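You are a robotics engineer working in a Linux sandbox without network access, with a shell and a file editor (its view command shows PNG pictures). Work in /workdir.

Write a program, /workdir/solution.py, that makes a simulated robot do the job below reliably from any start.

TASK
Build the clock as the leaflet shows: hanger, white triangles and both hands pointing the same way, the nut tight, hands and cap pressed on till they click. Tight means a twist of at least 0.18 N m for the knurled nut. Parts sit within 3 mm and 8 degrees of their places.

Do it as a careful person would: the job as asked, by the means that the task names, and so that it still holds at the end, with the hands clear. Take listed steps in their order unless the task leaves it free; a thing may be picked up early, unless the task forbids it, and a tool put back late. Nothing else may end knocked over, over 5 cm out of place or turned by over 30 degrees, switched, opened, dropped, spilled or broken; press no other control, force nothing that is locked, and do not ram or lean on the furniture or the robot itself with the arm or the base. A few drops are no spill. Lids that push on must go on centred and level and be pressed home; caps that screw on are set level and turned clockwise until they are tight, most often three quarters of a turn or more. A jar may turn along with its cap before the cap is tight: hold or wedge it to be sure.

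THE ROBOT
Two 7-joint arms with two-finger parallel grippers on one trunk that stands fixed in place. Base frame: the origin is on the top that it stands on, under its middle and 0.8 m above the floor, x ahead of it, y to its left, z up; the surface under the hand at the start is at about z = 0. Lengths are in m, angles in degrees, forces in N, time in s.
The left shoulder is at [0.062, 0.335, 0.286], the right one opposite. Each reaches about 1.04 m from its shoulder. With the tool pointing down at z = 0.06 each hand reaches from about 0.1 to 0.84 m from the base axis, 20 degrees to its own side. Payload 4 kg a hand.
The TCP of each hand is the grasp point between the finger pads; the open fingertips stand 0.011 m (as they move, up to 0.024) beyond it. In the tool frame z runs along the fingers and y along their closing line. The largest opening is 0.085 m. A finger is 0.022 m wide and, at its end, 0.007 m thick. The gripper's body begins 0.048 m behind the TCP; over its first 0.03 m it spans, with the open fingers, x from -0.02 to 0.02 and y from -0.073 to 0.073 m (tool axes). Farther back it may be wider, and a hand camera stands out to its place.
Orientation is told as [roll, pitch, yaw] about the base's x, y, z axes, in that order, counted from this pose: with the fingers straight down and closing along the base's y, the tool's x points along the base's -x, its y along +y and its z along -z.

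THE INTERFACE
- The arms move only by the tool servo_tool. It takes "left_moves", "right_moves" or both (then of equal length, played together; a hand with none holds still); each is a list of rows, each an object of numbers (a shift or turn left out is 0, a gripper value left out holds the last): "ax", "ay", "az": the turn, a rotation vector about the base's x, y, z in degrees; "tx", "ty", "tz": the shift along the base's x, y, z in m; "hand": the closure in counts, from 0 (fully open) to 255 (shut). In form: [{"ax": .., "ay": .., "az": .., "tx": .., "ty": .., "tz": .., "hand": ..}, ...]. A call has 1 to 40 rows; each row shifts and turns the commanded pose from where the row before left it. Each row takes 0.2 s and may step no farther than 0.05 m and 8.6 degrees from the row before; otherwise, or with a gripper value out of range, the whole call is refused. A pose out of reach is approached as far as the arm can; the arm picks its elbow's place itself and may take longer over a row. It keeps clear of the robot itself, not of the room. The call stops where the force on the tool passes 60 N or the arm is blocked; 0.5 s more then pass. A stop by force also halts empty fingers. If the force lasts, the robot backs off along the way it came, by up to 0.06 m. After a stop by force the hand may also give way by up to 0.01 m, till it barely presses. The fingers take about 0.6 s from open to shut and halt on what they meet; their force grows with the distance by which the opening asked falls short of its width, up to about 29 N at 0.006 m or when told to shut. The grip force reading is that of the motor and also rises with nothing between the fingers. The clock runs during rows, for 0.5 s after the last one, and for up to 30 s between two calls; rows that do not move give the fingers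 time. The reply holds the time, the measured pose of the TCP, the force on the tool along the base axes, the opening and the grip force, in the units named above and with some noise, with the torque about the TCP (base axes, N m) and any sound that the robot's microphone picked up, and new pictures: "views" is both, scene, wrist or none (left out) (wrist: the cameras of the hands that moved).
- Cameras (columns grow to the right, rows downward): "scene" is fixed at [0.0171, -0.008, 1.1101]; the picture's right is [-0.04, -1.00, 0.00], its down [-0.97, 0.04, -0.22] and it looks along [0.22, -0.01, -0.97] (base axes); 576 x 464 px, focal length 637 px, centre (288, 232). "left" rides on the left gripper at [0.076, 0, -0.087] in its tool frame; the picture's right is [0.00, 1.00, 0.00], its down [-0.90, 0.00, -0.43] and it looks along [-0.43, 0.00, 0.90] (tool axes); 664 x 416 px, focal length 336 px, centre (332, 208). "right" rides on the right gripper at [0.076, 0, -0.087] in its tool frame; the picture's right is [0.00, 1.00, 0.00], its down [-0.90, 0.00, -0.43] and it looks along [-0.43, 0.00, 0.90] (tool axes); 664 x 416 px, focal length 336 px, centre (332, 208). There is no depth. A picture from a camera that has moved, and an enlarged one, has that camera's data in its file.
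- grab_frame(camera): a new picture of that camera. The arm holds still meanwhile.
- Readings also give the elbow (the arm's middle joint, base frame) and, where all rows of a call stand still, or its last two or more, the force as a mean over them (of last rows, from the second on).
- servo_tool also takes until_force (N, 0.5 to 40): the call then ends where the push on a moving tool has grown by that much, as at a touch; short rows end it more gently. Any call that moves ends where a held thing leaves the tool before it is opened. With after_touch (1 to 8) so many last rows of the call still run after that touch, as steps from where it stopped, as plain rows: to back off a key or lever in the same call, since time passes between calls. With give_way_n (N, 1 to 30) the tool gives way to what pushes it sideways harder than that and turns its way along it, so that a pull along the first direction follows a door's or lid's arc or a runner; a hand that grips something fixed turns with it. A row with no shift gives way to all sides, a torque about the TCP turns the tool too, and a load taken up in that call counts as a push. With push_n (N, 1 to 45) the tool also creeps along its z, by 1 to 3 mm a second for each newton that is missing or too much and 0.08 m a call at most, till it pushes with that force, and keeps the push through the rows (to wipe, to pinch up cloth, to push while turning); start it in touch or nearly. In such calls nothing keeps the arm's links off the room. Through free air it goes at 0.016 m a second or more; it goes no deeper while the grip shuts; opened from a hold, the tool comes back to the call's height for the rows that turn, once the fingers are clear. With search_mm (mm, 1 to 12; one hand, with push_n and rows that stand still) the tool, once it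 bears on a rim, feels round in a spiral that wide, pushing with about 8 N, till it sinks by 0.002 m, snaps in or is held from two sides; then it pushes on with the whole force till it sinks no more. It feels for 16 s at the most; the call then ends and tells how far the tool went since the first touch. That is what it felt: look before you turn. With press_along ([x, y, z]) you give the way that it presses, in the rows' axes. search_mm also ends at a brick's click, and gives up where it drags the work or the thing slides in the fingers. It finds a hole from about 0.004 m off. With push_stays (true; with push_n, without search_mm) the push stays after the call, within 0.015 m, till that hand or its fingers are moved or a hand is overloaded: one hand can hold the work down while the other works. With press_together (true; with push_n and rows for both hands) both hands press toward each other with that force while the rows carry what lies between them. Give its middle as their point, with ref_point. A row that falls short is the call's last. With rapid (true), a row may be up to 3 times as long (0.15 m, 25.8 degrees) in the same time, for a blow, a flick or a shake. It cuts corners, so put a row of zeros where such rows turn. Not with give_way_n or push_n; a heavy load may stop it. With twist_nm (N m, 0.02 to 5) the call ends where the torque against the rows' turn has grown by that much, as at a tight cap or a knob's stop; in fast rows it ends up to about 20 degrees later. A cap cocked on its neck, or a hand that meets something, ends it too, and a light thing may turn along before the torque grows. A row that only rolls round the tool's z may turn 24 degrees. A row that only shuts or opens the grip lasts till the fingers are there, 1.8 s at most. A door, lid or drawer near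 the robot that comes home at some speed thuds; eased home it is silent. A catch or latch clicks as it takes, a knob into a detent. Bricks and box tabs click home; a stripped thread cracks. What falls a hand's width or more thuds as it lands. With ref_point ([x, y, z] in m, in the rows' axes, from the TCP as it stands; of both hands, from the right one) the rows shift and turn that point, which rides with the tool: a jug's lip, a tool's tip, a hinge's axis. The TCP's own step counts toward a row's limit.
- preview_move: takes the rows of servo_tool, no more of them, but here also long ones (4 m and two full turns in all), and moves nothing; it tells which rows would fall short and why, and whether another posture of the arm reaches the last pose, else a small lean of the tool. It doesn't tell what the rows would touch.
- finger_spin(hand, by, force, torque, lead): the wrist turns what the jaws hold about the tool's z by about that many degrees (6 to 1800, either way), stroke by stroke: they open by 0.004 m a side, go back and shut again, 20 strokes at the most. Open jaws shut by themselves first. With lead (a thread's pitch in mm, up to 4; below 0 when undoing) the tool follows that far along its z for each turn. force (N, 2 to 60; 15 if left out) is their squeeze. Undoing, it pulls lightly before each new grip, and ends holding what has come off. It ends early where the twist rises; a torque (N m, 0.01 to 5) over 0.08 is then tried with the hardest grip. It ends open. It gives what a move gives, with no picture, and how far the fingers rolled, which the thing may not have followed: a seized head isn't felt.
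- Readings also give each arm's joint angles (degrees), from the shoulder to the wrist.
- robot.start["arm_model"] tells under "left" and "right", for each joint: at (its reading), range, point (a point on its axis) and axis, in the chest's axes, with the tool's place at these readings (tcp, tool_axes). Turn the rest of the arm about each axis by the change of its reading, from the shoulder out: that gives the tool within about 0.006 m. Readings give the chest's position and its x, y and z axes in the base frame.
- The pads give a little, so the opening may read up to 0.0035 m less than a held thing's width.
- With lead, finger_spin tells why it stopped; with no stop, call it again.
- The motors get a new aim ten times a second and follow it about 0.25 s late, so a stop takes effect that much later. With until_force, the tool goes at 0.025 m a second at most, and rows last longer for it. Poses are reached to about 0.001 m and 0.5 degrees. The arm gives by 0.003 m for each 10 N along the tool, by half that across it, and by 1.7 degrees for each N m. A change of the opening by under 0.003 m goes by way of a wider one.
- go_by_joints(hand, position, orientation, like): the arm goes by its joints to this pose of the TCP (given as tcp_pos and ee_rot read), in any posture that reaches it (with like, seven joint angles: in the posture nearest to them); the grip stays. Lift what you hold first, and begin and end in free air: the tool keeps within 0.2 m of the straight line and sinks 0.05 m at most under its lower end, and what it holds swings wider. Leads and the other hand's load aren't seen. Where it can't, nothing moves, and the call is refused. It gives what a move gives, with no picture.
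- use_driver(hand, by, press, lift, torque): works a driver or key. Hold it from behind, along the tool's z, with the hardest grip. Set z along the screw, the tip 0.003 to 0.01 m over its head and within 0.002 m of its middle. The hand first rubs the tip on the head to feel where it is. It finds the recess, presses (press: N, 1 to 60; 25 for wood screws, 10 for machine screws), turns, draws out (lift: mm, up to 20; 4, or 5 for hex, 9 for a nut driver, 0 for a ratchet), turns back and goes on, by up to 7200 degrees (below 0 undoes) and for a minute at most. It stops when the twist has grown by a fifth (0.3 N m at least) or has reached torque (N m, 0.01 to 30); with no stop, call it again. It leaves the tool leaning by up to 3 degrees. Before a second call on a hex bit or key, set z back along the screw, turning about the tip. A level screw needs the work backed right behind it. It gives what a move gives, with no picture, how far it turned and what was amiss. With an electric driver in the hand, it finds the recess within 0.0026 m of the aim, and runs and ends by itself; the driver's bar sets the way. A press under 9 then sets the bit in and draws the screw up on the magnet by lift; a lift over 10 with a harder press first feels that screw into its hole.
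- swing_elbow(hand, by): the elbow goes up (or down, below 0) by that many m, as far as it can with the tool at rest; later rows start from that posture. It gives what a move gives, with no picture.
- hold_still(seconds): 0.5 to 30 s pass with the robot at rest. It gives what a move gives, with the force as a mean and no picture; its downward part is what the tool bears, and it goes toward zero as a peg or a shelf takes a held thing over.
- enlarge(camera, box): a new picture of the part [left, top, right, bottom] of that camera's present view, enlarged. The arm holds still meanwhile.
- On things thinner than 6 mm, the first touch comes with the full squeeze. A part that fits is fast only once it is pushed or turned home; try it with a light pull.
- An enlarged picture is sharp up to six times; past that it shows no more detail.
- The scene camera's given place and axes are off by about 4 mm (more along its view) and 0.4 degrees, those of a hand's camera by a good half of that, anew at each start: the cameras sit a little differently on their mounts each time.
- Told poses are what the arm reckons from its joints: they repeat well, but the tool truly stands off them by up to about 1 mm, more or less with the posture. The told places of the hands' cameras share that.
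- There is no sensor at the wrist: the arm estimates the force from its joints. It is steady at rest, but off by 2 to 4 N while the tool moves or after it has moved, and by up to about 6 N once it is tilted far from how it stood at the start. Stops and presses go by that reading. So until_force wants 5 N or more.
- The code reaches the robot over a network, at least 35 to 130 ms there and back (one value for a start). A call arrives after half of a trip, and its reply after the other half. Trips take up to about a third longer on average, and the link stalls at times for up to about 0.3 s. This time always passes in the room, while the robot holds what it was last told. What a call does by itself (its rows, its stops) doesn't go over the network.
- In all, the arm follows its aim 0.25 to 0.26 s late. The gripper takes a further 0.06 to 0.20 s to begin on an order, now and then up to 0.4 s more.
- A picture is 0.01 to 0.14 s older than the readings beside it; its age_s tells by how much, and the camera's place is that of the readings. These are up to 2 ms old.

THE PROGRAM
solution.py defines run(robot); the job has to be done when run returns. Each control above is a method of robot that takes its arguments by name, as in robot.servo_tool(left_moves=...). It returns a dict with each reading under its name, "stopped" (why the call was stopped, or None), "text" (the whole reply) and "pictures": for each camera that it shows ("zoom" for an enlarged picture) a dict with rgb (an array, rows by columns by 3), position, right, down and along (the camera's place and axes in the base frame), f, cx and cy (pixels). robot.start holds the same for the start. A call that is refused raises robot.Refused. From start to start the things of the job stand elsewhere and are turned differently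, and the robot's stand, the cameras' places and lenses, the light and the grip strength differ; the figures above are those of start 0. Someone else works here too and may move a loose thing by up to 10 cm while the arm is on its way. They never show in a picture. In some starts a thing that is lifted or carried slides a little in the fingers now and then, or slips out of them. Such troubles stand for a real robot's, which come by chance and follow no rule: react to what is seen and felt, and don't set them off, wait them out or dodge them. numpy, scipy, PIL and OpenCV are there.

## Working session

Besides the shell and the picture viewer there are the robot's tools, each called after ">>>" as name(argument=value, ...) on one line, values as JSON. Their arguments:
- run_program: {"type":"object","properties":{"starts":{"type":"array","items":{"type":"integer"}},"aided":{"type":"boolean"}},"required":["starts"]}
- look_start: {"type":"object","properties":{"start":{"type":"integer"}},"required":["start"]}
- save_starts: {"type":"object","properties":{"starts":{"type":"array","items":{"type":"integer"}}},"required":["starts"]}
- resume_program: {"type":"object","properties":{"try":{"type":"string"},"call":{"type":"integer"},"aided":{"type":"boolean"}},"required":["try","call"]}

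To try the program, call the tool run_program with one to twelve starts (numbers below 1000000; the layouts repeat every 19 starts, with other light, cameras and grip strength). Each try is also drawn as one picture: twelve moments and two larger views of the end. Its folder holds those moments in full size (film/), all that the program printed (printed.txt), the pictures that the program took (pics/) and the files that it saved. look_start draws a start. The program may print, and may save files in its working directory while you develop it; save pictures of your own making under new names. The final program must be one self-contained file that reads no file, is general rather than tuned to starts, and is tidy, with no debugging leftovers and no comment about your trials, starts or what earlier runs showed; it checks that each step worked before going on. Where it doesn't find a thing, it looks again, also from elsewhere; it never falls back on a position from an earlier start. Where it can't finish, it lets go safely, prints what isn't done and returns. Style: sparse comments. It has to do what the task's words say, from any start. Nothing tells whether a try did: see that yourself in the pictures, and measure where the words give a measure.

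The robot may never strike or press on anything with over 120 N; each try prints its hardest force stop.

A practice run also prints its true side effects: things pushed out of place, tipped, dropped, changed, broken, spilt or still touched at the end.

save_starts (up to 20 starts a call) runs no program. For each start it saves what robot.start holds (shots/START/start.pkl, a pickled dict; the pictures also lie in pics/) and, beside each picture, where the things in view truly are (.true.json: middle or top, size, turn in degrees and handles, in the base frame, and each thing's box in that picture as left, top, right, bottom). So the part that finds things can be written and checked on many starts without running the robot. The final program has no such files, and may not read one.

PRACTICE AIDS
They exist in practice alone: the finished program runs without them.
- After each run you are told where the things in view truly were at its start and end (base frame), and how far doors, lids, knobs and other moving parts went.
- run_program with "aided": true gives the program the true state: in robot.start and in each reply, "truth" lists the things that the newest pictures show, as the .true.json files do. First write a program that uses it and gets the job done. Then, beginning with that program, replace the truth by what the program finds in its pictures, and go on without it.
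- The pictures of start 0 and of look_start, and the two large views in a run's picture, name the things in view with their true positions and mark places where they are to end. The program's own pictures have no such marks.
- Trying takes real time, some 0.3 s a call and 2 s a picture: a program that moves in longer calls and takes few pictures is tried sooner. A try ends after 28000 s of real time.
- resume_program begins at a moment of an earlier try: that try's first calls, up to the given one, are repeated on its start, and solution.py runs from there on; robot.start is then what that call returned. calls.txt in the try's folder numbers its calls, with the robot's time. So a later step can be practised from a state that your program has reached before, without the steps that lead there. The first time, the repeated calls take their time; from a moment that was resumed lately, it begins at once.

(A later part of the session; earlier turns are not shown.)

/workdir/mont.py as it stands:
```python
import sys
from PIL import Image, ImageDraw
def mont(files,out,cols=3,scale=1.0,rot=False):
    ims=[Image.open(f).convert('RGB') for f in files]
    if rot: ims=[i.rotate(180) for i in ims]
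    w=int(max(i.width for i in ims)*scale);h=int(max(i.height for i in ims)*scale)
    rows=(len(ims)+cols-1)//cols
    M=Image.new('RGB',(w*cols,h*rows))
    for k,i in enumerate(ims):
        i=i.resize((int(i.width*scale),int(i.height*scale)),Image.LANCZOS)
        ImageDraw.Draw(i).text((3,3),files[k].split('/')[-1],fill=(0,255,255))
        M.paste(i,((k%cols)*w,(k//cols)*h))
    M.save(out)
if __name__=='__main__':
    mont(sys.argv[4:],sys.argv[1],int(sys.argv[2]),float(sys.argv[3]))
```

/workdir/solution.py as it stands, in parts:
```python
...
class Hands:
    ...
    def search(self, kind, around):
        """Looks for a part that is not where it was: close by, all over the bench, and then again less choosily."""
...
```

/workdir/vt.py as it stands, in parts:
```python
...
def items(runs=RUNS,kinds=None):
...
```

```bash
cd /workdir; cat src/b_fit.py
```

```text
# ---------------------------------------------------------------- shapes, and finding them in pictures

@dataclass
class Pose:
    p: np.ndarray
    R: np.ndarray = field(default_factory=lambda: np.eye(3))

    axis = property(lambda self: self.R[:, 2])
    tilt = property(lambda self: angle(self.axis, Z))
    leans = property(lambda self: 10 < self.tilt < 170)
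    yaw = property(lambda self: heading(self.R[:, 0]))

    def __call__(self, points):
        return points @ self.R.T + self.p

    def __matmul__(self, other):
        return Pose(self(other.p), self.R @ other.R)

    def local(self, points):
        return (points - self.p) @ self.R

    def inverse(self):
        return Pose(-self.p @ self.R, self.R.T)

    def upright(self):
        return Pose(self.p, align(self.axis, Z) @ self.R)


def oval(a, b, centre=(0, 0), n=28):
    t = np.linspace(0, 2 * np.pi, n, endpoint=False)
    return np.c_[a * np.cos(t), b * np.sin(t)] + centre


def outline(corners, z, facing=None, step=1.5):
    """Edge samples along a counter-clockwise polygon (mm), as rows of place, span and two face normals."""
    corners = np.c_[corners, np.full(len(corners), z)]
    rows = []
    for a, b in zip(corners, np.roll(corners, -1, 0)):
        n = max(1, round(norm(b - a) / step))
        side = np.cross(unit(b - a), Z)
        faces = (Z, Z) if facing is None else (facing * Z, side)
        rows += [np.r_[(a + (b - a) * (i + .5) / n) / 1000, (b - a) / n / 1000, *faces] for i in range(n)]
    return np.array(rows)


def plate(corners, bottom, top, step=1.5):
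    return np.r_[outline(corners, top, 1, step), outline(corners, bottom, -1, step)]


def skyline(corners, bottom, top, step=1.5):
    """The outer edge of a slab: its lower edge on the side that faces the eye, its upper edge on the other."""
    near, far = outline(corners, bottom, -1, step), outline(corners, top, 1, step)
    far[:, 6:9] = far[:, 9:] = -far[:, 9:]
    return np.r_[near, far]


class Shape:
    """A turned body, given as (radius, height) in mm from the bottom up, with a bore and flat outlines."""

    def __init__(self, profile=(), bore=0.0, outlines=(), rims=None):
        self.profile, self.bore = np.array(profile, float).reshape(-1, 2) / 1000, bore / 1000
        self.lines = np.concatenate([np.zeros((0, 12)), *outlines])
        rings = [np.c_[oval(r, r, n=20), np.full(20, z)] for r, z in self.profile]
        self.pieces = [np.r_[a, b] for a, b in zip(rings, rings[1:]) if b[0, 2] > a[0, 2]]
        self.pieces += [self.lines[:, :3]] * bool(outlines)
        rims = list(profile if rims is None else rims)
        rims += [(bore, profile[0][1]), (bore, profile[-1][1])] if bore else []
        self.rims = np.concatenate([np.zeros((0, 12))] + [
            outline(oval(r, r, n=max(14, round(4 * r))) / math.cos(math.pi / max(14, round(4 * r))), z, step=9)
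            for r, z in rims if r > 0])

    def body(self):
        alone = copy.copy(self)
        alone.lines, alone.pieces = self.lines[:0], self.pieces[:len(self.pieces) - bool(len(self.lines))]
        return alone

    def edges(self, eye):
        """Places and spans of the edges that an eye at this place, in the shape's own axes, can see."""
        to_eye = eye - self.lines[:, :3]
        facing = np.maximum(np.sum(to_eye * self.lines[:, 6:9], 1), np.sum(to_eye * self.lines[:, 9:], 1)) > 0
        rows = [self.lines[facing, :6], self.rims[:, :6]]
        if not len(self.profile):
            return rows[0][:, :3], rows[0][:, 3:]
        far = max(norm(eye[:2]), 1e-6)
        for (r0, z0), (r1, z1) in zip(self.profile, self.profile[1:]):
            cosine = (r0 + (eye[2] - z0) * (r1 - r0) / max(z1 - z0, 1e-9)) / far
            if z1 > z0 and abs(cosine) < 1:
                n = max(1, round((z1 - z0) / .0015))
                for a in math.atan2(eye[1], eye[0]) + vec(1, -1) * math.acos(cosine):
                    low, high = (vec(r * math.cos(a), r * math.sin(a), z) for r, z in ((r0, z0), (r1, z1)))
                    span = (high - low) / n
                    rows.append(np.c_[low + np.outer(np.arange(n) + .5, span), np.tile(span, (n, 1))])
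        rows = np.concatenate(rows)
        ways = eye - rows[:, :3]
        ways /= np.linalg.norm(ways, axis=1, keepdims=True)
        steps = rows[:, None, :3] + ways[:, None] * MARCH[:, None]
        r, (radii, heights) = np.hypot(steps[..., 0], steps[..., 1]), self.profile.T
        outer = np.minimum(np.interp(steps[..., 2] - 6e-5, heights, radii, 0, 0),
                           np.interp(steps[..., 2] + 6e-5, heights, radii, 0, 0))
        seen = ~((r < outer - 6e-5) & (r > self.bore + 6e-5)).any(1)
        return rows[seen, :3], rows[seen, 3:]


MARCH = np.geomspace(.0003, .05, 26)


class View:
    """A picture and its camera; mount is how the camera sits off its told place, in its own axes."""

    def __init__(self, picture, mount, ground=None):
        self.rgb, self.ground = picture['rgb'], ground
        self.f, self.centre = picture['f'], vec(picture['cx'], picture['cy']) - .5
        self.told = Pose(np.array(picture['position']), np.array([picture[k] for k in ('right', 'down', 'along')]).T)
        self.hidden = np.zeros(self.rgb.shape[:2], np.uint8)
        self.set_mount(mount)

    def set_mount(self, mount):
        self.camera = self.told @ Pose(mount[:3], turn(mount[3:]))

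    def project(self, points):
        local = self.camera.local(points)
        return self.centre + self.f * local[..., :2] / np.maximum(local[..., 2:], 1e-3)

    def on_level(self, pixels, z):
        flat = (pixels - self.centre) / self.f
        rays = np.concatenate([flat, np.ones_like(flat[..., :1])], -1) @ self.camera.R.T
        return self.camera.p + rays * (z - self.camera.p[2]) / np.minimum(rays[..., 2:], -.05)

    def scale(self, p):
        """Pixels to the metre at a place."""
        return self.f / max(self.camera.local(p)[2], .01)

    def shows(self, pixels, margin=3):
        h, w = self.hidden.shape
        u, v = np.clip(pixels, 0, (w - 1, h - 1)).astype(int).T
        return (u >= margin) & (u < w - margin) & (v >= margin) & (v < h - margin) & (self.hidden[v, u] == 0)

    def share(self, points):
        return self.shows(self.project(points)).mean()

    def hide(self, points):
        cv2.fillConvexPoly(self.hidden, cv2.convexHull(np.clip(self.project(points), -9999, 9999).astype(np.int32)), 1)

    def hide_behind(self, solids, level):
        """Leaves out the pixels where one of the solids stands before whatever lies at a height."""
        h, w = self.hidden.shape
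        pixels = np.stack(np.meshgrid(np.arange(1, w + 1, 3), np.arange(1, h + 1, 3)), -1)
        behind = screened(solids, self.camera.p, self.on_level(pixels.reshape(-1, 2), level))
        self.hidden |= np.kron(behind.reshape(pixels.shape[:2]), np.ones((3, 3), np.uint8))[:h, :w]

    @cached_property
    def tones(self):
        """Colours on a scale where an edge in shadow counts nearly as much as one in light."""
        return cv2.GaussianBlur(np.log(self.rgb.astype(np.float32) + 40), (0, 0), 1.0)

    @cached_property
    def tint(self):
        """How much redder and bluer than green each pixel is."""
        logs = np.log(cv2.GaussianBlur(self.rgb.astype(np.float32), (0, 0), .8) + 12)
        return logs[..., ::2] - logs[..., 1:2]

    @cached_property
    def table_tint(self):
        some = self.tint[:260:4, ::4].reshape(-1, 2)
        warmth = some[:, 0] - some[:, 1]
        return np.median(some[warmth > np.percentile(warmth, 70) - .15], 0)

    @cached_property
    def colours(self):
        red, blue = np.moveaxis(self.tint - (self.table_tint if self.ground is None else self.ground), -1, 0)
        light = self.rgb[..., 1] / np.median(self.rgb[:260:4, ::4, 1])
        grey = (blue - red > .22) & (blue < .5) & (red < .02) & (red > -.3)
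        return {'white': grey & (light > 1.05), 'grey': grey & (light > .5),
                'gold': (blue < -.16) & (red < .22) & (red > -.2) & (red + .35 * blue < 0),
                'orange': (red > .17) & (blue < .02) & (red - blue > .28),
                'red': (red > .4) & (blue > -.1) & (blue < .35), 'dark': grey,
                'table': (np.abs(red) < .11) & (np.abs(blue + .02) < .14) & (light > .3)}

    def sample(self, image, pixels):
        pixels = pixels.astype(np.float32)
        return cv2.remap(image, pixels[..., 0], pixels[..., 1], cv2.INTER_LINEAR, borderMode=cv2.BORDER_REPLICATE)

    def trace(self, shape, pose):
        """The shape's edges in this picture: its points, their pixels, directions and lengths in mm."""
        points, spans = shape.edges(pose.local(self.camera.p))
        pixels = self.project(pose(points))
        ways = self.project(pose(points + spans)) - pixels
        lengths = np.maximum(np.linalg.norm(ways, axis=1), 1e-6)
        return points, pixels, ways / lengths[:, None], 1000 * lengths / self.scale(pose.p)

    def silhouette(self, shape, pose, size, shrink=1.0, corner=0):
        mask = np.zeros(size, np.uint8)
        for piece in shape.pieces:
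            pixels = np.clip((self.project(pose(piece)) + .5) * shrink - .5 - corner, -9999, 9999)
            cv2.fillConvexPoly(mask, cv2.convexHull(np.round(8 * pixels).astype(np.int32)), 1, shift=3)
        return mask

    def match(self, shape, pose, reach):
        """For each edge point the likeliest edge of the picture within reach pixels."""
        points, pixels, ways, lengths = self.trace(shape, pose)
        keep = self.shows(pixels)
        if keep.sum() < 8:
            return None
        points, pixels, ways, lengths = points[keep], pixels[keep], ways[keep], lengths[keep]
        normals = ways[:, ::-1] * (1, -1)
        offsets = np.arange(-math.ceil(reach) - 2, math.ceil(reach) + 3)
        across = pixels[:, None] + normals[:, None] * offsets[:, None]
        strips = [self.sample(self.tones, across + ways[:, None] * k) for k in (-2, 0, 2)]
        mean = sum(strips) / 3
        slope = np.linalg.norm(mean[:, 2:] - mean[:, :-2], axis=2) / 2
        sideways = np.linalg.norm(strips[2] - strips[0], axis=2)[:, 1:-1] / 4
        before, here, after = slope[:, :-2], slope[:, 1:-1], slope[:, 2:]
        clear = np.maximum(here - 1.5 * sideways[:, 1:-1], 0) * (here >= np.maximum(before, after))
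        at = offsets[2:-2] + np.clip((before - after) / np.minimum(2 * (before + after - 2 * here), -1e-9), -.5, .5)
        best = np.arange(len(points)), np.argmax(np.sqrt(clear) * np.exp(-(at / reach) ** 2), 1)
        strength = clear[best] ** 2 / (clear[best] ** 2 + FAINT_EDGE ** 2)
        return Match(points, normals, pixels + normals * at[best][:, None], at[best], strength, lengths)

    def directions(self, shrink):
        """A shrunken picture of edge strength times (cos, sin) of twice the edge's angle."""
        small = cv2.resize(self.tones, None, fx=shrink, fy=shrink, interpolation=cv2.INTER_AREA)
        gx, gy = (cv2.Sobel(small, -1, dx, 1 - dx) / 8 for dx in (1, 0))
        doubled = np.dstack([(gx * gx - gy * gy).sum(2), (2 * gx * gy).sum(2)])
        doubled /= (gx * gx + gy * gy).sum(2)[..., None] + (2 * FAINT_EDGE) ** 2
        doubled[cv2.resize(self.hidden, small.shape[1::-1], interpolation=cv2.INTER_NEAREST) > 0] = 0
        return cv2.GaussianBlur(doubled, (0, 0), .8)


FAINT_EDGE, COVER = .008, .15
Match = namedtuple('Match', 'points normals targets offsets strength lengths')


@dataclass
class Fit:
    pose: Pose
    support: float = 0.0
    gain: float = -1e3


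def sweep(view, shape, poses, radius, grain=.0005, cover=None):
    """Slides each pose over the picture, by up to radius; returns (score, pose) at the best shift of each.
    cover: for each pixel, what a square mm is worth if the shape covers it."""
    shrink = min(1.0, 1 / (grain * view.scale(poses[0].p)))
    cells_per_mm = view.scale(poses[0].p) * shrink / 1000
    field_ = view.directions(shrink)
    if cover is not None:
        cover = cv2.resize(cover, field_.shape[1::-1], interpolation=cv2.INTER_AREA)
        near = cv2.dilate(np.clip(cover / COVER, 0, 1), np.ones((7, 7), np.uint8))
        field_ = np.dstack([field_ * (.3 + .7 * near[..., None]), cover / cells_per_mm ** 2]).astype(np.float32)
    n = math.ceil(1000 * radius * cells_per_mm)
    pad = n + 300
    field_ = cv2.copyMakeBorder(field_, pad, pad, pad, pad, cv2.BORDER_CONSTANT)
    found = []
    for pose in poses:
        _, pixels, ways, lengths = view.trace(shape, pose)
        cells = np.round((pixels + .5) * shrink - .5).astype(int) + pad
        keep = np.all((cells >= n) & (cells < np.array(field_.shape[1::-1]) - n), 1)
        if not keep.any():
            continue
        cells, (wx, wy), lengths = cells[keep], ways[keep].T, lengths[keep]
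        low, high = cells.min(0), cells.max(0) + 1
        stencil = np.zeros((*(high - low)[::-1], field_.shape[2]), np.float32)
        np.add.at(stencil[..., :2], tuple((cells - low).T[::-1]),
                  np.c_[wy * wy - wx * wx, -2 * wx * wy] * lengths[:, None])
        if cover is not None:
            stencil[..., 2] = view.silhouette(shape, pose, stencil.shape[:2], shrink, low - pad)
        scores = cv2.matchTemplate(field_[low[1] - n:high[1] + n, low[0] - n:high[0] + n], stencil, cv2.TM_CCORR)
        _, score, _, at = cv2.minMaxLoc(scores)
        shift = (np.array(at) - n) / shrink
        moved = view.on_level(view.project(pose.p) + shift, pose.p[2]) if radius else pose.p
        found.append((score - .25 * lengths.sum(), Pose(moved, pose.R)))
    return sorted(found, key=lambda f: -f[0])


def refine(views, shape, pose, leeway, reaches=(1.5, 1.0, .6, .4, .25, .25), frame=np.eye(3)):
    """Pulls the shape onto the pictures' edges. leeway: how free it is along (mm) and about (degrees) frame's axes."""
    spread = np.maximum(leeway, 1e-4) * np.repeat([.001, math.pi / 180], 3)
    basis = np.kron(np.eye(2), frame) * spread
    total = np.zeros(6)
    for reach in reaches:
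        rows, errors, weights = [], [], []
        for view in views:
            pixels = max(2.0, reach * view.scale(pose.p) / 1000)
            m = view.match(shape, pose, pixels)
            if m is None:
                continue
            local = view.camera.local(pose(m.points))
            pull = np.c_[m.normals, -np.sum(m.normals * local[:, :2], 1) / local[:, 2]] * view.f / local[:, 2:]
            pull = pull @ view.camera.R.T
            rows.append(np.c_[pull, np.cross(pose(m.points) - pose.p, pull)] @ basis / pixels)
            errors.append(m.offsets / pixels)
            weights.append(m.strength * m.lengths)
        if not rows:
            return Fit(pose)
        J, e, w = map(np.concatenate, (rows, errors, weights))
        step = np.zeros(6)
        for _ in range(4):
            weighted = J.T * (w / (1 + (2.5 * (e - J @ step)) ** 2) ** 2)
            step = np.linalg.solve(weighted @ J + np.eye(6), weighted @ e - total)
        total += step
        move = basis @ step
        pose = Pose(pose.p + move[:3], turn(np.degrees(move[3:])) @ pose.R)
    return rate(views, shape, pose)


def rate(views, shape, pose):
    """support: the share of the shape's edges that the pictures bear out.
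    gain: the length of picture edge that the shape accounts for, less something for its edges that aren't there."""
    borne = length = gain = 0.0
    for view in views:
        pixels = max(1.5, .00025 * view.scale(pose.p))
        m = view.match(shape, pose, pixels)
        if m is not None:
            shares = m.strength * np.exp(-(m.offsets / pixels) ** 4)
            apart = (m.targets[:, None] - m.targets) * 1000 / view.scale(pose.p)
            across = np.sum(apart * m.normals[:, None], 2)
            overlap = np.exp(-np.sum(apart ** 2, 2) / 4 - (across / .3) ** 2) @ m.lengths / 3.5
            gain += np.sum((shares - .4) * m.lengths / np.maximum(overlap, 1))
            borne += shares @ m.lengths
            length += m.lengths.sum()
    return Fit(pose, borne / length, gain) if length else Fit(pose)


def calibrate(views, shape, poses):
    """The camera's mount, and the upright shape's pose, that make the views agree. poses: its fit in each view."""
    matches = [view.match(shape, pose, 2.5) for view, pose in zip(views, poses)]
    start = Pose(at_height(np.mean([pose.p for pose in poses], 0), MOVEMENT_TOP), poses[0].upright().R)
    units = vec(.002, .002, .007, .2, .2, .2)

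    def placed(x):
        return Pose(start.p + vec(x[6], x[7], 0) / 100, turn(Z, 5 * x[8]) @ start.R)

    def errors(x):
        found = [x]
        for view, m, sag in zip(views, matches, x[9:].reshape(-1, 3)):
            view.set_mount(x[:6] * units)
            across = np.sum((view.project(placed(x)(m.points) + sag * .0001) - m.targets) * m.normals, 1)
            found.append(across * m.strength * .5 / (1 + m.offsets ** 2))
        return np.concatenate(found)

    x = least_squares(errors, np.zeros(9 + 3 * len(views)), method='lm').x
    errors(x)
    return x[:6] * units, placed(x)
```

```bash
cd /workdir; python mont.py v/m.png 4 0.55 runs/037_start160/pics/{640,654,671,675}_zoom.png runs/037_start171/pics/{829,830,844,860}_zoom.png runs/037_start161/pics/{657,658,673,690}_zoom.png runs/037_start162/pics/{563,564,578,595}_zoom.png; cat runs/037_start160/pics/671_zoom.json; cat st.py
```

```text
{"position": [0.3651, -0.0772, 0.2587], "right": [0.9416, -0.3367, -0.004], "down": [-0.3014, -0.848, 0.436], "along": [-0.1501, -0.4094, -0.8999], "f": 1477.1, "cx": 318.6, "cy": 112.7, "age_s": 0.095}import sys,pickle,glob; sys.path.insert(0,'/workdir')
import core; from core import *
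np.set_printoptions(precision=4,suppress=True,linewidth=200)
class U(pickle.Unpickler):
    def persistent_load(s,k): return None if k=='robot' else getattr(core,k)
def state(run,i): return U(open(glob.glob(f'/workdir/runs/{run}/state_{i}_*.pkl')[0],'rb')).load()
_state=state
def state(run,i):
    b=_state(run,i)
    if not hasattr(b,'mirages'):
        b.mirages=[]; b.shunned=[]
        for a in b.arms: a.obstacles=[b.bench.leaflet]
        for p in b.bench.parts: p.views=[p.first_view] if getattr(p,'first_view',None) else []
    return b
KN={k.name:k for k in (HANGER,RUBBER,STEEL,NUT,STUD,HOUR,MINUTE,CAP)}
```

View /workdir/v/m.png

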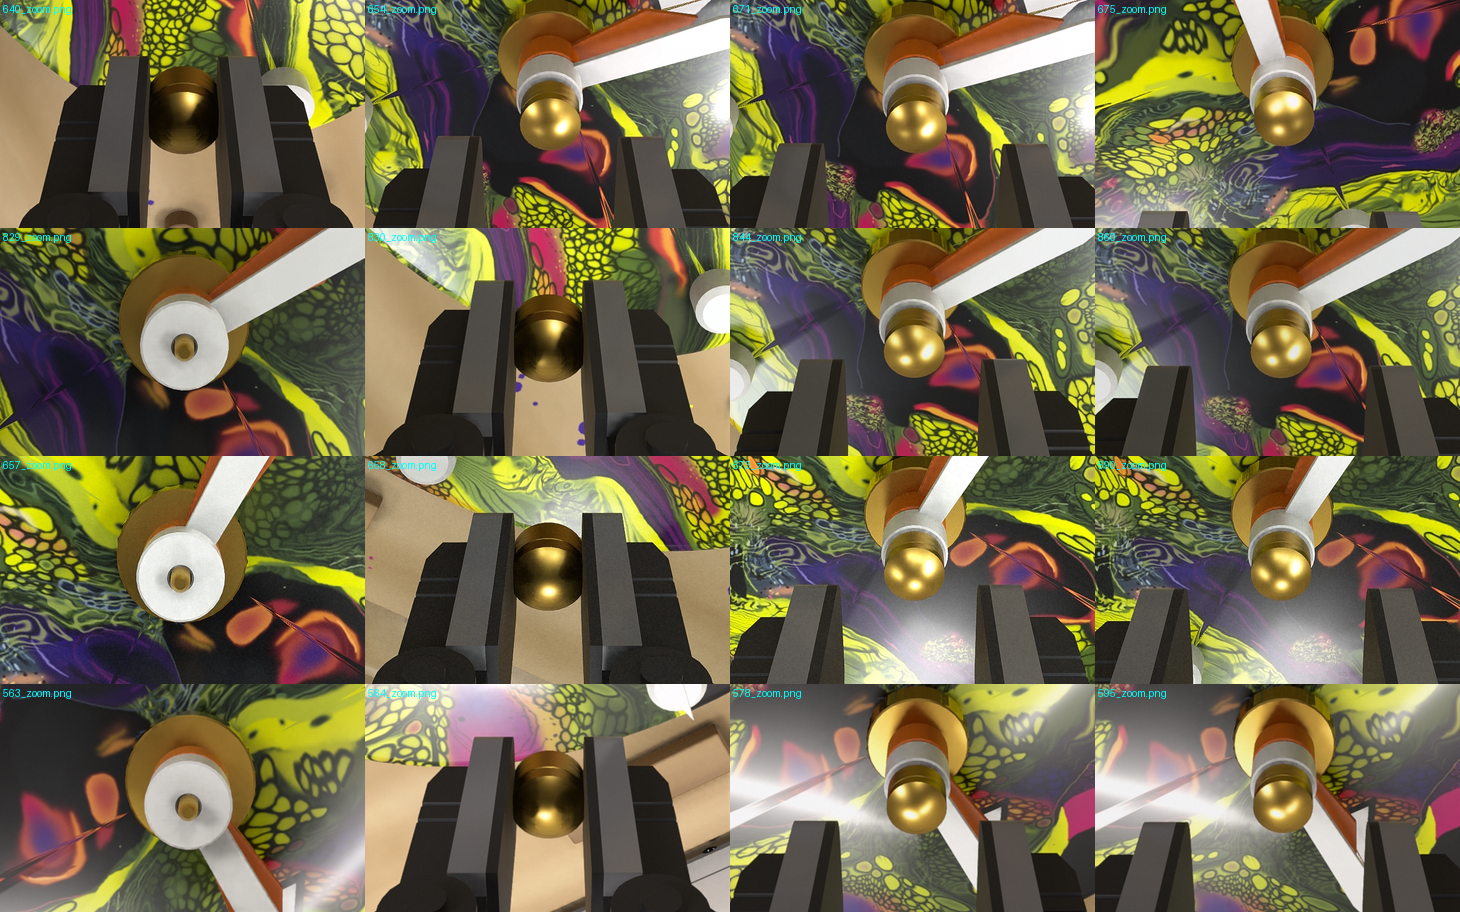

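```bash
cd /workdir; cat build.sh; echo ------; cat devtail_dbg.py; echo ------; cat devtail.py; echo -----; cat src/a_base.py; nproc; uptime
```

```text
#!/bin/bash
# build.sh dev [LAST] | final     (dev appends hook.py)
cd /workdir; cat src/*.py > core.py; echo "def DEBUG(*a): pass" >> core.py
if [ "$1" = final ]; then cat src/*.py | grep -v '#dbg$' > solution.py
else (cat src/*.py devtail.py; echo "LAST = ${2:-99}"; cat hook.py) > solution.py; fi
python -c "import ast;ast.parse(open('solution.py').read())"; wc -l solution.py
------
import core,cv2,numpy as np
n=[0]
def DEBUG(tag, view, shape, fit):
    im = np.ascontiguousarray(view.rgb).copy()
    _, px, w, _ = view.trace(shape, fit.pose)
    for p, ww in zip(px, w):
        cv2.line(im, tuple(np.clip((p - ww * 1.5) * 16, -1e6, 1e6).astype(int)), tuple(np.clip((p + ww * 1.5) * 16, -1e6, 1e6).astype(int)), (0, 255, 0), 1, cv2.LINE_AA, 4)
    n[0]+=1; cv2.imwrite(f'/workdir/v/d{n[0]}.jpg', im[..., ::-1])
core.DEBUG=DEBUG
------

# ======================================================== development harness
import os, pickle, time, sys, traceback, builtins
np.set_printoptions(precision=4, suppress=True, linewidth=200)
_n = [0]
def DEBUG(tag, view, shape, fit):
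    im = np.ascontiguousarray(view.rgb).copy(); im[view.hidden > 0] //= 2
    _, px, w, _ = view.trace(shape, fit.pose)
    for p, ww in zip(px, w):
        cv2.line(im, tuple(np.clip((p - ww * 1.5) * 16, -1e6, 1e6).astype(int)), tuple(np.clip((p + ww * 1.5) * 16, -1e6, 1e6).astype(int)), (0, 255, 0), 1, cv2.LINE_AA, 4)
    cv2.putText(im, f'{tag} {fit.support:.2f}', (3, 24), 0, .8, (0, 255, 255), 2)
    _n[0] += 1; os.makedirs('dbg', exist_ok=True)
    cv2.imwrite(f'dbg/{_n[0]:03d}_{tag}.jpg', im[..., ::-1])
    pickle.dump(dict(told=(view.told.p, view.told.R), camera=(view.camera.p, view.camera.R), f=view.f, centre=view.centre, ground=view.ground, pose=(fit.pose.p, fit.pose.R), rgb=cv2.imencode('.png', view.rgb)[1], hidden=cv2.imencode('.png', view.hidden)[1]), open(f'dbg/{_n[0]:03d}_{tag}.pkl', 'wb'))
class _P(pickle.Pickler):
    def persistent_id(self, o):
        if o is _P.robot: return 'robot'
        if isinstance(o, (Kind, Shape)):
            for k, v in globals().items():
                if v is o: return k
        if isinstance(o, type) and globals().get(o.__name__) is o and o.__name__ in 'Builder Link Arm View Pose Bench Clutter Part Shape Solid Grasp Fit'.split(): return o.__name__
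class _U(pickle.Unpickler):
    def persistent_load(self, k): return _P.robot if k == 'robot' else globals()[k]
_call = Link.call
class TooLong(BaseException): pass
def _limited(self, name, **a):
    if self.readings['clock'] > _P.limit: _P.limit = 1e9; raise TooLong
    return _call(self, name, **a)
Link.call = _limited
def run(robot):
    _P.limit = max(1900, robot.start['clock'] + 700)
    _P.robot = robot; t0 = time.time(); log = open('log.txt', 'w', buffering=1); say = builtins.print
    globals()['print'] = lambda *a: say(*a, file=log)
    first = 0
    if 'arm_model' in robot.start and robot.start['clock'] < 1: b = Builder(robot)
    else:
        import glob
        f = [f for f in glob.glob('/workdir/runs/*/state_*.pkl') if f.endswith(f"_{robot.start['clock']}.pkl") and f.split('/')[3].split('_')[1] == os.getcwd().split('_')[-1]]
        f = sorted(f)[-1]; b = _U(open(f, 'rb')).load(); first = int(f.split('state_')[1].split('_')[0]); say('resumed', f)
    steps = b.steps(); out = []
    for i, (name, step) in list(enumerate(steps))[first:LAST]:
        try: step()
        except (Exception, TooLong) as e:
            print(traceback.format_exc()); say('FAILED', name, repr(e)); break
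        b.link.call('hold_still', seconds=.5)
        print('DONE', name, b.link.readings['clock'], round(time.time() - t0), 'cpu', round(time.process_time()))
        _P(open(f"state_{i + 1}_{b.link.readings['clock']}.pkl", 'wb')).dump(b)
    else: say('all done', b.link.readings['clock'], round(time.time() - t0))
    b.stand_clear()
-----
"""Builds the poured-paint clock of the leaflet with two arms and their hand cameras."""
import copy
import math
import re
from collections import namedtuple
from contextlib import suppress
from dataclasses import dataclass, field
from functools import cache, cached_property
from itertools import product

import cv2
import numpy as np
from scipy import ndimage
from scipy.optimize import least_squares
from scipy.spatial.transform import Rotation

X, Y, Z = np.eye(3)
DOWN = np.diag([-1.0, 1.0, -1.0])


class Failed(Exception):
    """A step could not be done."""


# ---------------------------------------------------------------- geometry

def vec(*values):
    return np.array(values, float)


def norm(v):
    return float(np.linalg.norm(v))


def unit(v):
    return v / max(norm(v), 1e-12)


def wrap(degrees):
    return (degrees + 180) % 360 - 180


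def turn(axis, degrees=1.0):
    return cv2.Rodrigues(np.asarray(axis, float) * math.radians(degrees))[0]


def turn_between(R0, R1):
    return Rotation.from_matrix(R1 @ R0.T).as_rotvec(degrees=True)


def heading(v):
    return math.degrees(math.atan2(v[1], v[0]))


def angle(u, v):
    return math.degrees(math.atan2(norm(np.cross(u, v)), u @ v))


def align(u, v):
    """The shortest turn that takes direction u to direction v."""
    axis = np.cross(u, v)
    return turn(unit(axis) if norm(axis) > 1e-9 else X, angle(u, v))


def tool(yaw, lean=0.0):
    """Fingers down. A positive lean tips the tool about its closing line so that its camera rises."""
    return turn(Z, yaw) @ turn(Y, lean) @ DOWN


def angles_of(R):
    return Rotation.from_matrix(R @ DOWN).as_euler('xyz', degrees=True).tolist()


def at_height(p, z):
    return vec(p[0], p[1], z)


def tip_length(gap):
    """How far the fingertips stand beyond the TCP."""
    return float(np.interp(gap, [0, .015, .022, .035, .045, .065, .085],
                           [.0235, .0239, .0237, .0227, .0213, .0172, .0105]))


def counts(gap):
    return round(float(np.interp(gap, [0, .0045, .0154, .0221, .032, .0451, .0653, .0851],
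                                 [255, 240, 210, 190, 160, 120, 60, 0])))


2
 09:36:41 up 18:11,  0 users,  load average: 0.01, 0.04, 0.08
```

```bash
cd /workdir; cat > x_cap.py <<'EOF'
import numpy as np, re
def run(robot):
    s = robot.start
    name = min(('left', 'right'), key=lambda n: s[n + '_tcp_pos'][2])
    def show(tag, r):
        print(tag, r['clock'], r[name + '_tcp_pos'], r[name + '_ee_rot'], 'F', r[name + '_ft_force'], r[name + '_finger_gap'], (r['stopped'] or '')[:60], re.findall(r'heard: ([^;\n]*)', r['text']))
        for t in r.get('truth', []):
            if re.search('cap|minute|hour hand|movement', str(t.get('name'))): print('     ', {k: v for k, v in t.items() if k != 'box'})
    def go(tag, rows, **o):
        r = robot.servo_tool(**{name + '_moves': rows}, **o); show(tag, r); return r
    show('start', s)
    z0 = s[name + '_tcp_pos'][2]; seat = z0 - .006
    depth, radius = .005, .0008
    turns = 5; t = np.linspace(0, 1, 31)
    r = radius * np.minimum(1, np.minimum(t, 1 - t) * turns * 2)
    path = np.c_[r * np.cos(2 * np.pi * turns * t), r * np.sin(2 * np.pi * turns * t), -depth * t]
    r = go('stir', [dict(zip(('tx', 'ty', 'tz'), map(float, d))) for d in np.diff(path, axis=0)], until_force=6)
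    r = go('touch', [{'tz': -.0015}] * 2, until_force=6)
    z = r[name + '_tcp_pos'][2]; aim = z if r['stopped'] else z + .3 * (seat - .002 - z)
    level = min(z, seat)
    for d in (.0015, .003, .0045):
        by = level - d - aim; n = max(1, int(np.ceil(abs(by) / .001)))
        r = go(f'press {d}', [{'tz': by / n}] * n + [{}]); aim = level - d
    show('look', robot.grab_frame(camera=name))
    go('open', [{'hand': 190}])
    go('up', [{'tz': .006}] * 2 + [{}])
    go('up', [{'tz': .02}] * 2 + [{}])
    show('look', robot.grab_frame(camera=name))
EOF
cp x_cap.py solution.py
```

```text
(no output)
```

>>> resume_program(try="037_start160", call=592, aided=true)

```text
start 160: the program crashed; ended at 1138 s after 6 calls; force stops 0; side effects: ck minute is still touched; ck cap is still touched; picture: runs/038_start160/film.png
truly, at the start (base frame, m): clock hanger middle [0.453, -0.195, 0.018], turned 0.0 degrees; rubber washer middle [0.217, -0.08, 0.019], turned -90.0 degrees; poured clock face middle [0.4, 0.04, 0.062], turned -90.0 degrees; steel washer middle [0.217, -0.145, 0.018], turned -90.0 degrees; hour stud middle [0.182, -0.126, 0.017], turned -59.0 degrees; hour stud middle [0.419, -0.192, 0.017], turned 69.0 degrees; hour stud middle [0.407, -0.265, 0.017], turned -36.0 degrees; hour stud middle [0.315, -0.014, 0.017], turned -170.0 degrees; knurled nut middle [0.269, -0.025, 0.014], turned -76.0 degrees; hour hand middle [0.108, 0.098, 0.005], turned 59.0 degrees; minute hand middle [0.181, 0.02, 0.015], turned -143.0 degrees; centre cap middle [0.27, -0.193, 0.015], turned -7.0 degrees; cup of magenta paint middle [0.416, -0.422, 0.024], turned -90.0 degrees; cup of yellow paint middle [0.435, -0.525, 0.024], turned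 -160.0 degrees; cup of white paint middle [0.328, -0.436, 0.024], turned -50.0 degrees; cup of purple paint middle [0.345, -0.53, 0.024], turned -159.0 degrees
truly, at the end (base frame, m): poured clock face middle [0.335, -0.161, 0.062], turned -91.0 degrees; hour stud middle [0.334, -0.249, 0.067], turned -44.0 degrees; hour stud middle [0.336, -0.073, 0.067], turned 61.0 degrees; hour stud middle [0.393, -0.162, 0.067], turned 11.0 degrees; hour stud middle [0.277, -0.161, 0.067], turned 176.0 degrees; knurled nut middle [0.336, -0.16, 0.071], turned -125.0 degrees; hour hand middle [0.351, -0.16, 0.082], turned -90.0 degrees; minute hand middle [0.362, -0.161, 0.093], turned -91.0 degrees; centre cap middle [0.336, -0.161, 0.104], turned 2.0 degrees; clock kit board middle [0.335, -0.11, 0.03], turned -90.0 degrees; clock leaflet middle [0.595, -0.1, 0.133], turned -90.0 degrees; cup of magenta paint middle [0.416, -0.422, 0.024], turned -90.0 degrees; cup of white paint middle [0.328, -0.436, 0.024], turned -50.0 degrees; spare paint cup middle [0.256, -0.439, 0.024], turned -90.0 degrees; cup of black paint middle [0.235, -0.545, 0.043], turned -90.0 degrees; kitchen scale tare button middle [0.204, -0.775, 0.019], slid to -0.0 (shut 0.0, open 0.002)
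truly, parts that move: blower switch slides from 0 (shut) to 9 (open) mm: 0 at the start, 0 to 0 on the way, 0 at the end; kitchen scale tare button slides from 0 (shut) to 2 (open) mm: -0 at the start, -0 to -0 on the way, -0 at the end
': [0.078, 0.087]}
      {'name': 'minute hand', 'centre': [0.362, -0.16, 0.093], 'size': [0.015, 0.068, 0.01], 'yaw': -91.0, 'tilt': 0, 'foot_top_z': [0.088, 0.098]}
      {'name': 'centre cap', 'centre': [0.336, -0.161, 0.104], 'size': [0.013, 0.013, 0.011], 'yaw': 5.0, 'tilt': 0, 'foot_top_z': [0.099, 0.11]}
      {'name': 'clock movement', 'centre': [0.335, -0.16, 0.07], 'size': [0.056, 0.056, 0.066], 'yaw': -90.0, 'tilt': 0, 'foot_top_z': [0.037, 0.103]}
press 0.003 1136.9 [0.3355, -0.161, 0.1228] [0.3, -0.8, -109.6] F [-0.8, 1.1, 7.2] 0.0129  []
      {'name': 'hour hand', 'centre': [0.351, -0.16, 0.082], 'size': [0.015, 0.046, 0.01], 'yaw': -90.0, 'tilt': 0, 'foot_top_z': [0.078, 0.087]}
      {'name': 'minute hand', 'centre': [0.362, -0.161, 0.093], 'size': [0.015, 0.068, 0.01], 'yaw': -91.0, 'tilt': 0, 'foot_top_z': [0.088, 0.098]}
      {'name': 'centre cap', 'centre': [0.336, -0.161, 0.104], 'size': [0.013, 0.013, 0.011], 'yaw': 3.0, 'tilt': 0, 'foot_top_z': [0.099, 0.11]}
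      {'name': 'clock movement', 'centre': [0.335, -0.16, 0.07], 'size': [0.056, 0.056, 0.066], 'yaw': -90.0, 'tilt': 0, 'foot_top_z': [0.037, 0.103]}
press 0.0045 1138.1 [0.3357, -0.1611, 0.1217] [0.3, -0.8, -109.7] F [-0.4, 1.3, 8.1] 0.0129  []
      {'name': 'hour hand', 'centre': [0.351, -0.16, 0.082], 'size': [0.015, 0.046, 0.01], 'yaw': -90.0, 'tilt': 0, 'foot_top_z': [0.078, 0.087]}
      {'name': 'minute hand', 'centre': [0.362, -0.161, 0.093], 'size': [0.015, 0.068, 0.01], 'yaw': -91.0, 'tilt': 0, 'foot_top_z': [0.088, 0.098]}
      {'name': 'centre cap', 'centre': [0.336, -0.161, 0.104], 'size': [0.013, 0.013, 0.011], 'yaw': 2.0, 'tilt': 1, 'foot_top_z': [0.098, 0.11]}
      {'name': 'clock movement', 'centre': [0.336, -0.16, 0.07], 'size': [0.056, 0.056, 0.066], 'yaw': -90.0, 'tilt': 0, 'foot_top_z': [0.037, 0.103]}
Traceback (most recent call last):
  File "solution.py", line 24, in run
    show('look', robot.grab_frame(camera=name))
    ~~~~^^^^^^^^^^^^^^^^^^^^^^^^^^^^^^^^^^^^^^^
  File "solution.py", line 6, in show
    print(tag, r['clock'], r[name + '_tcp_pos'], r[name + '_ee_rot'], 'F', r[name + '_ft_force'], r[name + '_finger_gap'], (r['stopped'] or '')[:60], re.findall(r'heard: ([^;\n]*)', r['text']))
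               ~^^^^^^^^^
KeyError: 'clock'
```

```bash
cd /workdir; grep -v -E "hour hand|movement|minute" runs/038_start160/printed.txt | cut -c1-220 | head -30
```

```text
start 1127.2 [0.3352, -0.1594, 0.1293] [0.1, -0.6, -109.6] F [1.3, -0.6, -0.9] 0.0129  []
      {'name': 'centre cap', 'centre': [0.335, -0.159, 0.11], 'size': [0.013, 0.013, 0.011], 'yaw': 7.0, 'tilt': 0, 'foot_top_z': [0.105, 0.116]}
stir 1133.8 [0.3355, -0.1605, 0.1237] [0.1, -0.5, -109.6] F [0.4, 1.1, -2.0] 0.0129  []
      {'name': 'centre cap', 'centre': [0.335, -0.16, 0.105], 'size': [0.013, 0.013, 0.011], 'yaw': 6.0, 'tilt': 0, 'foot_top_z': [0.099, 0.11]}
touch 1134.8 [0.3356, -0.1607, 0.1234] [0.2, -0.6, -109.6] F [0.5, 1.9, 3.8] 0.0129  []
      {'name': 'centre cap', 'centre': [0.335, -0.161, 0.104], 'size': [0.013, 0.013, 0.011], 'yaw': 6.0, 'tilt': 0, 'foot_top_z': [0.099, 0.11]}
press 0.0015 1135.7 [0.3356, -0.1607, 0.1233] [0.3, -0.7, -109.6] F [0.8, 0.6, 4.8] 0.0129  []
      {'name': 'centre cap', 'centre': [0.336, -0.161, 0.104], 'size': [0.013, 0.013, 0.011], 'yaw': 5.0, 'tilt': 0, 'foot_top_z': [0.099, 0.11]}
press 0.003 1136.9 [0.3355, -0.161, 0.1228] [0.3, -0.8, -109.6] F [-0.8, 1.1, 7.2] 0.0129  []
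      {'name': 'centre cap', 'centre': [0.336, -0.161, 0.104], 'size': [0.013, 0.013, 0.011], 'yaw': 3.0, 'tilt': 0, 'foot_top_z': [0.099, 0.11]}
press 0.0045 1138.1 [0.3357, -0.1611, 0.1217] [0.3, -0.8, -109.7] F [-0.4, 1.3, 8.1] 0.0129  []
      {'name': 'centre cap', 'centre': [0.336, -0.161, 0.104], 'size': [0.013, 0.013, 0.011], 'yaw': 2.0, 'tilt': 1, 'foot_top_z': [0.098, 0.11]}
Traceback (most recent call last):
  File "solution.py", line 24, in run
    show('look', robot.grab_frame(camera=name))
    ~~~~^^^^^^^^^^^^^^^^^^^^^^^^^^^^^^^^^^^^^^^
  File "solution.py", line 6, in show
    print(tag, r['clock'], r[name + '_tcp_pos'], r[name + '_ee_rot'], 'F', r[name + '_ft_force'], r[name + '_finger_gap'], (r['stopped'] or '')[:60], re.findall(r'heard: ([^;\n]*)', r['text']))
               ~^^^^^^^^^
KeyError: 'clock'
```

```bash
cd /workdir; python - <<'EOF'
s=open('x_cap.py').read()
s=s.replace("if re.search('cap|minute|hour hand|movement', str(t.get('name'))): print('     ', {k: v for k, v in t.items() if k != 'box'})","if re.search('cap', str(t.get('name'))): print('     ', t['centre'], t['tilt'], t['foot_top_z'])")
s=s.replace("    show('look', robot.grab_frame(camera=name))\n","")
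s+='''    go('shut', [{'hand': 255}])
    go('down', [{'tz': -.02}, {'tz': -.017}, {}])
    for i in range(10): go('home', [{'tz': -.001}] * 2 + [{}])
    go('up', [{'tz': .002}] * 10 + [{}])
'''
open('x_cap.py','w').write(s)
EOF
cp x_cap.py solution.py
```

```text
(no output)
```

>>> resume_program(try="037_start160", call=592, aided=true)

```text
start 160: the program ran to its end; ended at 1159 s after 21 calls; force stops 0; side effects: ck cap is still touched; picture: runs/039_start160/film.png
truly, at the start (base frame, m): clock hanger middle [0.453, -0.195, 0.018], turned 0.0 degrees; rubber washer middle [0.217, -0.08, 0.019], turned -90.0 degrees; poured clock face middle [0.4, 0.04, 0.062], turned -90.0 degrees; steel washer middle [0.217, -0.145, 0.018], turned -90.0 degrees; hour stud middle [0.182, -0.126, 0.017], turned -59.0 degrees; hour stud middle [0.419, -0.192, 0.017], turned 69.0 degrees; hour stud middle [0.407, -0.265, 0.017], turned -36.0 degrees; hour stud middle [0.315, -0.014, 0.017], turned -170.0 degrees; knurled nut middle [0.269, -0.025, 0.014], turned -76.0 degrees; hour hand middle [0.108, 0.098, 0.005], turned 59.0 degrees; minute hand middle [0.181, 0.02, 0.015], turned -143.0 degrees; centre cap middle [0.27, -0.193, 0.015], turned -7.0 degrees; cup of magenta paint middle [0.416, -0.422, 0.024], turned -90.0 degrees; cup of yellow paint middle [0.435, -0.525, 0.024], turned -160.0 degrees; cup of white paint middle [0.328, -0.436, 0.024], turned -50.0 degrees; cup of purple paint middle [0.345, -0.53, 0.024], turned -159.0 degrees
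truly, at the end (base frame, m): poured clock face middle [0.335, -0.162, 0.062], turned -91.0 degrees; hour stud middle [0.334, -0.25, 0.067], turned -44.0 degrees; hour stud middle [0.336, -0.073, 0.067], turned 61.0 degrees; hour stud middle [0.393, -0.162, 0.067], turned 10.0 degrees; hour stud middle [0.277, -0.161, 0.067], turned 176.0 degrees; knurled nut middle [0.336, -0.161, 0.071], turned -125.0 degrees; hour hand middle [0.351, -0.161, 0.082], turned -90.0 degrees; minute hand middle [0.362, -0.161, 0.093], turned -91.0 degrees; centre cap middle [0.336, -0.161, 0.103], turned 2.0 degrees; clock movement middle [0.336, -0.161, 0.07], turned -90.0 degrees; clock kit board middle [0.335, -0.11, 0.03], turned -90.0 degrees; clock leaflet middle [0.595, -0.1, 0.133], turned -90.0 degrees; cup of magenta paint middle [0.416, -0.422, 0.024], turned -90.0 degrees; cup of white paint middle [0.328, -0.436, 0.024], turned -50.0 degrees; spare paint cup middle [0.256, -0.439, 0.024], turned -90.0 degrees; cup of black paint middle [0.235, -0.545, 0.043], turned -90.0 degrees
, -0.1607, 0.1233] [0.3, -0.7, -109.6] F [0.8, 0.6, 4.8] 0.0129  []
      [0.336, -0.161, 0.104] 0 [0.099, 0.11]
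press 0.003 1136.9 [0.3355, -0.161, 0.1228] [0.3, -0.8, -109.6] F [-0.8, 1.1, 7.2] 0.0129  []
      [0.336, -0.161, 0.104] 0 [0.099, 0.11]
press 0.0045 1138.1 [0.3357, -0.1611, 0.1217] [0.3, -0.8, -109.7] F [-0.4, 1.3, 8.1] 0.0129  []
      [0.336, -0.161, 0.104] 1 [0.098, 0.11]
open 1139.7 [0.3355, -0.161, 0.122] [0.3, -0.8, -109.7] F [0.6, -0.6, -1.3] 0.0217  []
      [0.336, -0.161, 0.105] 0 [0.099, 0.11]
up 1140.8 [0.3354, -0.16, 0.1284] [-0.2, -0.7, -109.6] F [0.4, 0.1, -1.8] 0.0217  []
      [0.336, -0.161, 0.105] 0 [0.099, 0.11]
up 1142.0 [0.3357, -0.1596, 0.1677] [-0.1, -0.7, -109.7] F [1.5, 0.6, -1.5] 0.0217  []
      [0.336, -0.161, 0.105] 0 [0.099, 0.11]
shut 1143.2 [0.3357, -0.1596, 0.1676] [-0.1, -0.7, -109.7] F [1.7, 0.7, -1.7] 0.0  []
      [0.336, -0.161, 0.105] 0 [0.099, 0.11]
down 1144.4 [0.3355, -0.1613, 0.1325] [0.0, -0.8, -109.7] F [-1.3, 0.8, 1.8] 0.0  ['snap']
      [0.336, -0.16, 0.103] 0 [0.098, 0.109]
home 1145.6 [0.3354, -0.1613, 0.1324] [0.1, -0.8, -109.7] F [-1.3, 1.8, 3.9] 0.0  []
      [0.335, -0.16, 0.103] 0 [0.098, 0.109]
home 1146.7 [0.3354, -0.1614, 0.1324] [0.1, -0.9, -109.7] F [-1.3, 2.8, 7.3] 0.0  []
      [0.336, -0.16, 0.103] 0 [0.098, 0.109]
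home 1147.9 [0.3354, -0.1616, 0.1324] [0.1, -0.9, -109.7] F [-2.2, 4.3, 10.1] 0.0  []
      [0.336, -0.161, 0.103] 0 [0.098, 0.109]
home 1149.1 [0.3354, -0.1617, 0.1323] [0.1, -0.9, -109.7] F [-3.3, 5.2, 13.7] 0.0  []
      [0.336, -0.161, 0.103] 0 [0.098, 0.109]
home 1150.3 [0.3355, -0.1618, 0.1323] [0.2, -1.0, -109.7] F [-4.1, 3.4, 17.1] 0.0  []
      [0.336, -0.161, 0.103] 0 [0.098, 0.109]
home 1151.4 [0.3353, -0.1617, 0.1322] [0.2, -1.1, -109.7] F [-4.5, 4.6, 19.5] 0.0  []
      [0.336, -0.161, 0.103] 0 [0.098, 0.109]
home 1152.6 [0.3353, -0.1617, 0.1322] [0.3, -1.1, -109.7] F [-5.8, 5.9, 22.6] 0.0  []
      [0.336, -0.161, 0.103] 0 [0.098, 0.109]
home 1153.8 [0.3353, -0.1618, 0.1321] [0.4, -1.0, -109.7] F [-4.9, 6.7, 26.1] 0.0  []
      [0.336, -0.161, 0.103] 0 [0.098, 0.109]
home 1155.0 [0.3353, -0.1618, 0.1321] [0.3, -1.1, -109.7] F [-6.6, 7.7, 29.3] 0.0  []
      [0.336, -0.161, 0.103] 0 [0.098, 0.109]
home 1156.1 [0.3353, -0.1618, 0.1321] [0.4, -1.0, -109.7] F [-4.9, 9.1, 31.5] 0.0  []
      [0.336, -0.161, 0.103] 0 [0.098, 0.109]
up 1158.9 [0.3354, -0.1613, 0.1324] [0.1, -1.0, -109.7] F [-0.7, -1.2, 2.2] 0.0  []
      [0.336, -0.161, 0.103] 0 [0.098, 0.109]
```

```bash
cd /workdir; cat runs/039_start160/printed.txt | cut -c1-200
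```

```text
start 1127.2 [0.3352, -0.1594, 0.1293] [0.1, -0.6, -109.6] F [1.3, -0.6, -0.9] 0.0129  []
      [0.335, -0.159, 0.11] 0 [0.105, 0.116]
stir 1133.8 [0.3355, -0.1605, 0.1237] [0.1, -0.5, -109.6] F [0.4, 1.1, -2.0] 0.0129  []
      [0.335, -0.16, 0.105] 0 [0.099, 0.11]
touch 1134.8 [0.3356, -0.1607, 0.1234] [0.2, -0.6, -109.6] F [0.5, 1.9, 3.8] 0.0129  []
      [0.335, -0.161, 0.104] 0 [0.099, 0.11]
press 0.0015 1135.7 [0.3356, -0.1607, 0.1233] [0.3, -0.7, -109.6] F [0.8, 0.6, 4.8] 0.0129  []
      [0.336, -0.161, 0.104] 0 [0.099, 0.11]
press 0.003 1136.9 [0.3355, -0.161, 0.1228] [0.3, -0.8, -109.6] F [-0.8, 1.1, 7.2] 0.0129  []
      [0.336, -0.161, 0.104] 0 [0.099, 0.11]
press 0.0045 1138.1 [0.3357, -0.1611, 0.1217] [0.3, -0.8, -109.7] F [-0.4, 1.3, 8.1] 0.0129  []
      [0.336, -0.161, 0.104] 1 [0.098, 0.11]
open 1139.7 [0.3355, -0.161, 0.122] [0.3, -0.8, -109.7] F [0.6, -0.6, -1.3] 0.0217  []
      [0.336, -0.161, 0.105] 0 [0.099, 0.11]
up 1140.8 [0.3354, -0.16, 0.1284] [-0.2, -0.7, -109.6] F [0.4, 0.1, -1.8] 0.0217  []
      [0.336, -0.161, 0.105] 0 [0.099, 0.11]
up 1142.0 [0.3357, -0.1596, 0.1677] [-0.1, -0.7, -109.7] F [1.5, 0.6, -1.5] 0.0217  []
      [0.336, -0.161, 0.105] 0 [0.099, 0.11]
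shut 1143.2 [0.3357, -0.1596, 0.1676] [-0.1, -0.7, -109.7] F [1.7, 0.7, -1.7] 0.0  []
      [0.336, -0.161, 0.105] 0 [0.099, 0.11]
down 1144.4 [0.3355, -0.1613, 0.1325] [0.0, -0.8, -109.7] F [-1.3, 0.8, 1.8] 0.0  ['snap']
      [0.336, -0.16, 0.103] 0 [0.098, 0.109]
home 1145.6 [0.3354, -0.1613, 0.1324] [0.1, -0.8, -109.7] F [-1.3, 1.8, 3.9] 0.0  []
      [0.335, -0.16, 0.103] 0 [0.098, 0.109]
home 1146.7 [0.3354, -0.1614, 0.1324] [0.1, -0.9, -109.7] F [-1.3, 2.8, 7.3] 0.0  []
      [0.336, -0.16, 0.103] 0 [0.098, 0.109]
home 1147.9 [0.3354, -0.1616, 0.1324] [0.1, -0.9, -109.7] F [-2.2, 4.3, 10.1] 0.0  []
      [0.336, -0.161, 0.103] 0 [0.098, 0.109]
home 1149.1 [0.3354, -0.1617, 0.1323] [0.1, -0.9, -109.7] F [-3.3, 5.2, 13.7] 0.0  []
      [0.336, -0.161, 0.103] 0 [0.098, 0.109]
home 1150.3 [0.3355, -0.1618, 0.1323] [0.2, -1.0, -109.7] F [-4.1, 3.4, 17.1] 0.0  []
      [0.336, -0.161, 0.103] 0 [0.098, 0.109]
home 1151.4 [0.3353, -0.1617, 0.1322] [0.2, -1.1, -109.7] F [-4.5, 4.6, 19.5] 0.0  []
      [0.336, -0.161, 0.103] 0 [0.098, 0.109]
home 1152.6 [0.3353, -0.1617, 0.1322] [0.3, -1.1, -109.7] F [-5.8, 5.9, 22.6] 0.0  []
      [0.336, -0.161, 0.103] 0 [0.098, 0.109]
home 1153.8 [0.3353, -0.1618, 0.1321] [0.4, -1.0, -109.7] F [-4.9, 6.7, 26.1] 0.0  []
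      [0.336, -0.161, 0.103] 0 [0.098, 0.109]
home 1155.0 [0.3353, -0.1618, 0.1321] [0.3, -1.1, -109.7] F [-6.6, 7.7, 29.3] 0.0  []
      [0.336, -0.161, 0.103] 0 [0.098, 0.109]
home 1156.1 [0.3353, -0.1618, 0.1321] [0.4, -1.0, -109.7] F [-4.9, 9.1, 31.5] 0.0  []
      [0.336, -0.161, 0.103] 0 [0.098, 0.109]
up 1158.9 [0.3354, -0.1613, 0.1324] [0.1, -1.0, -109.7] F [-0.7, -1.2, 2.2] 0.0  []
      [0.336, -0.161, 0.103] 0 [0.098, 0.109]
```

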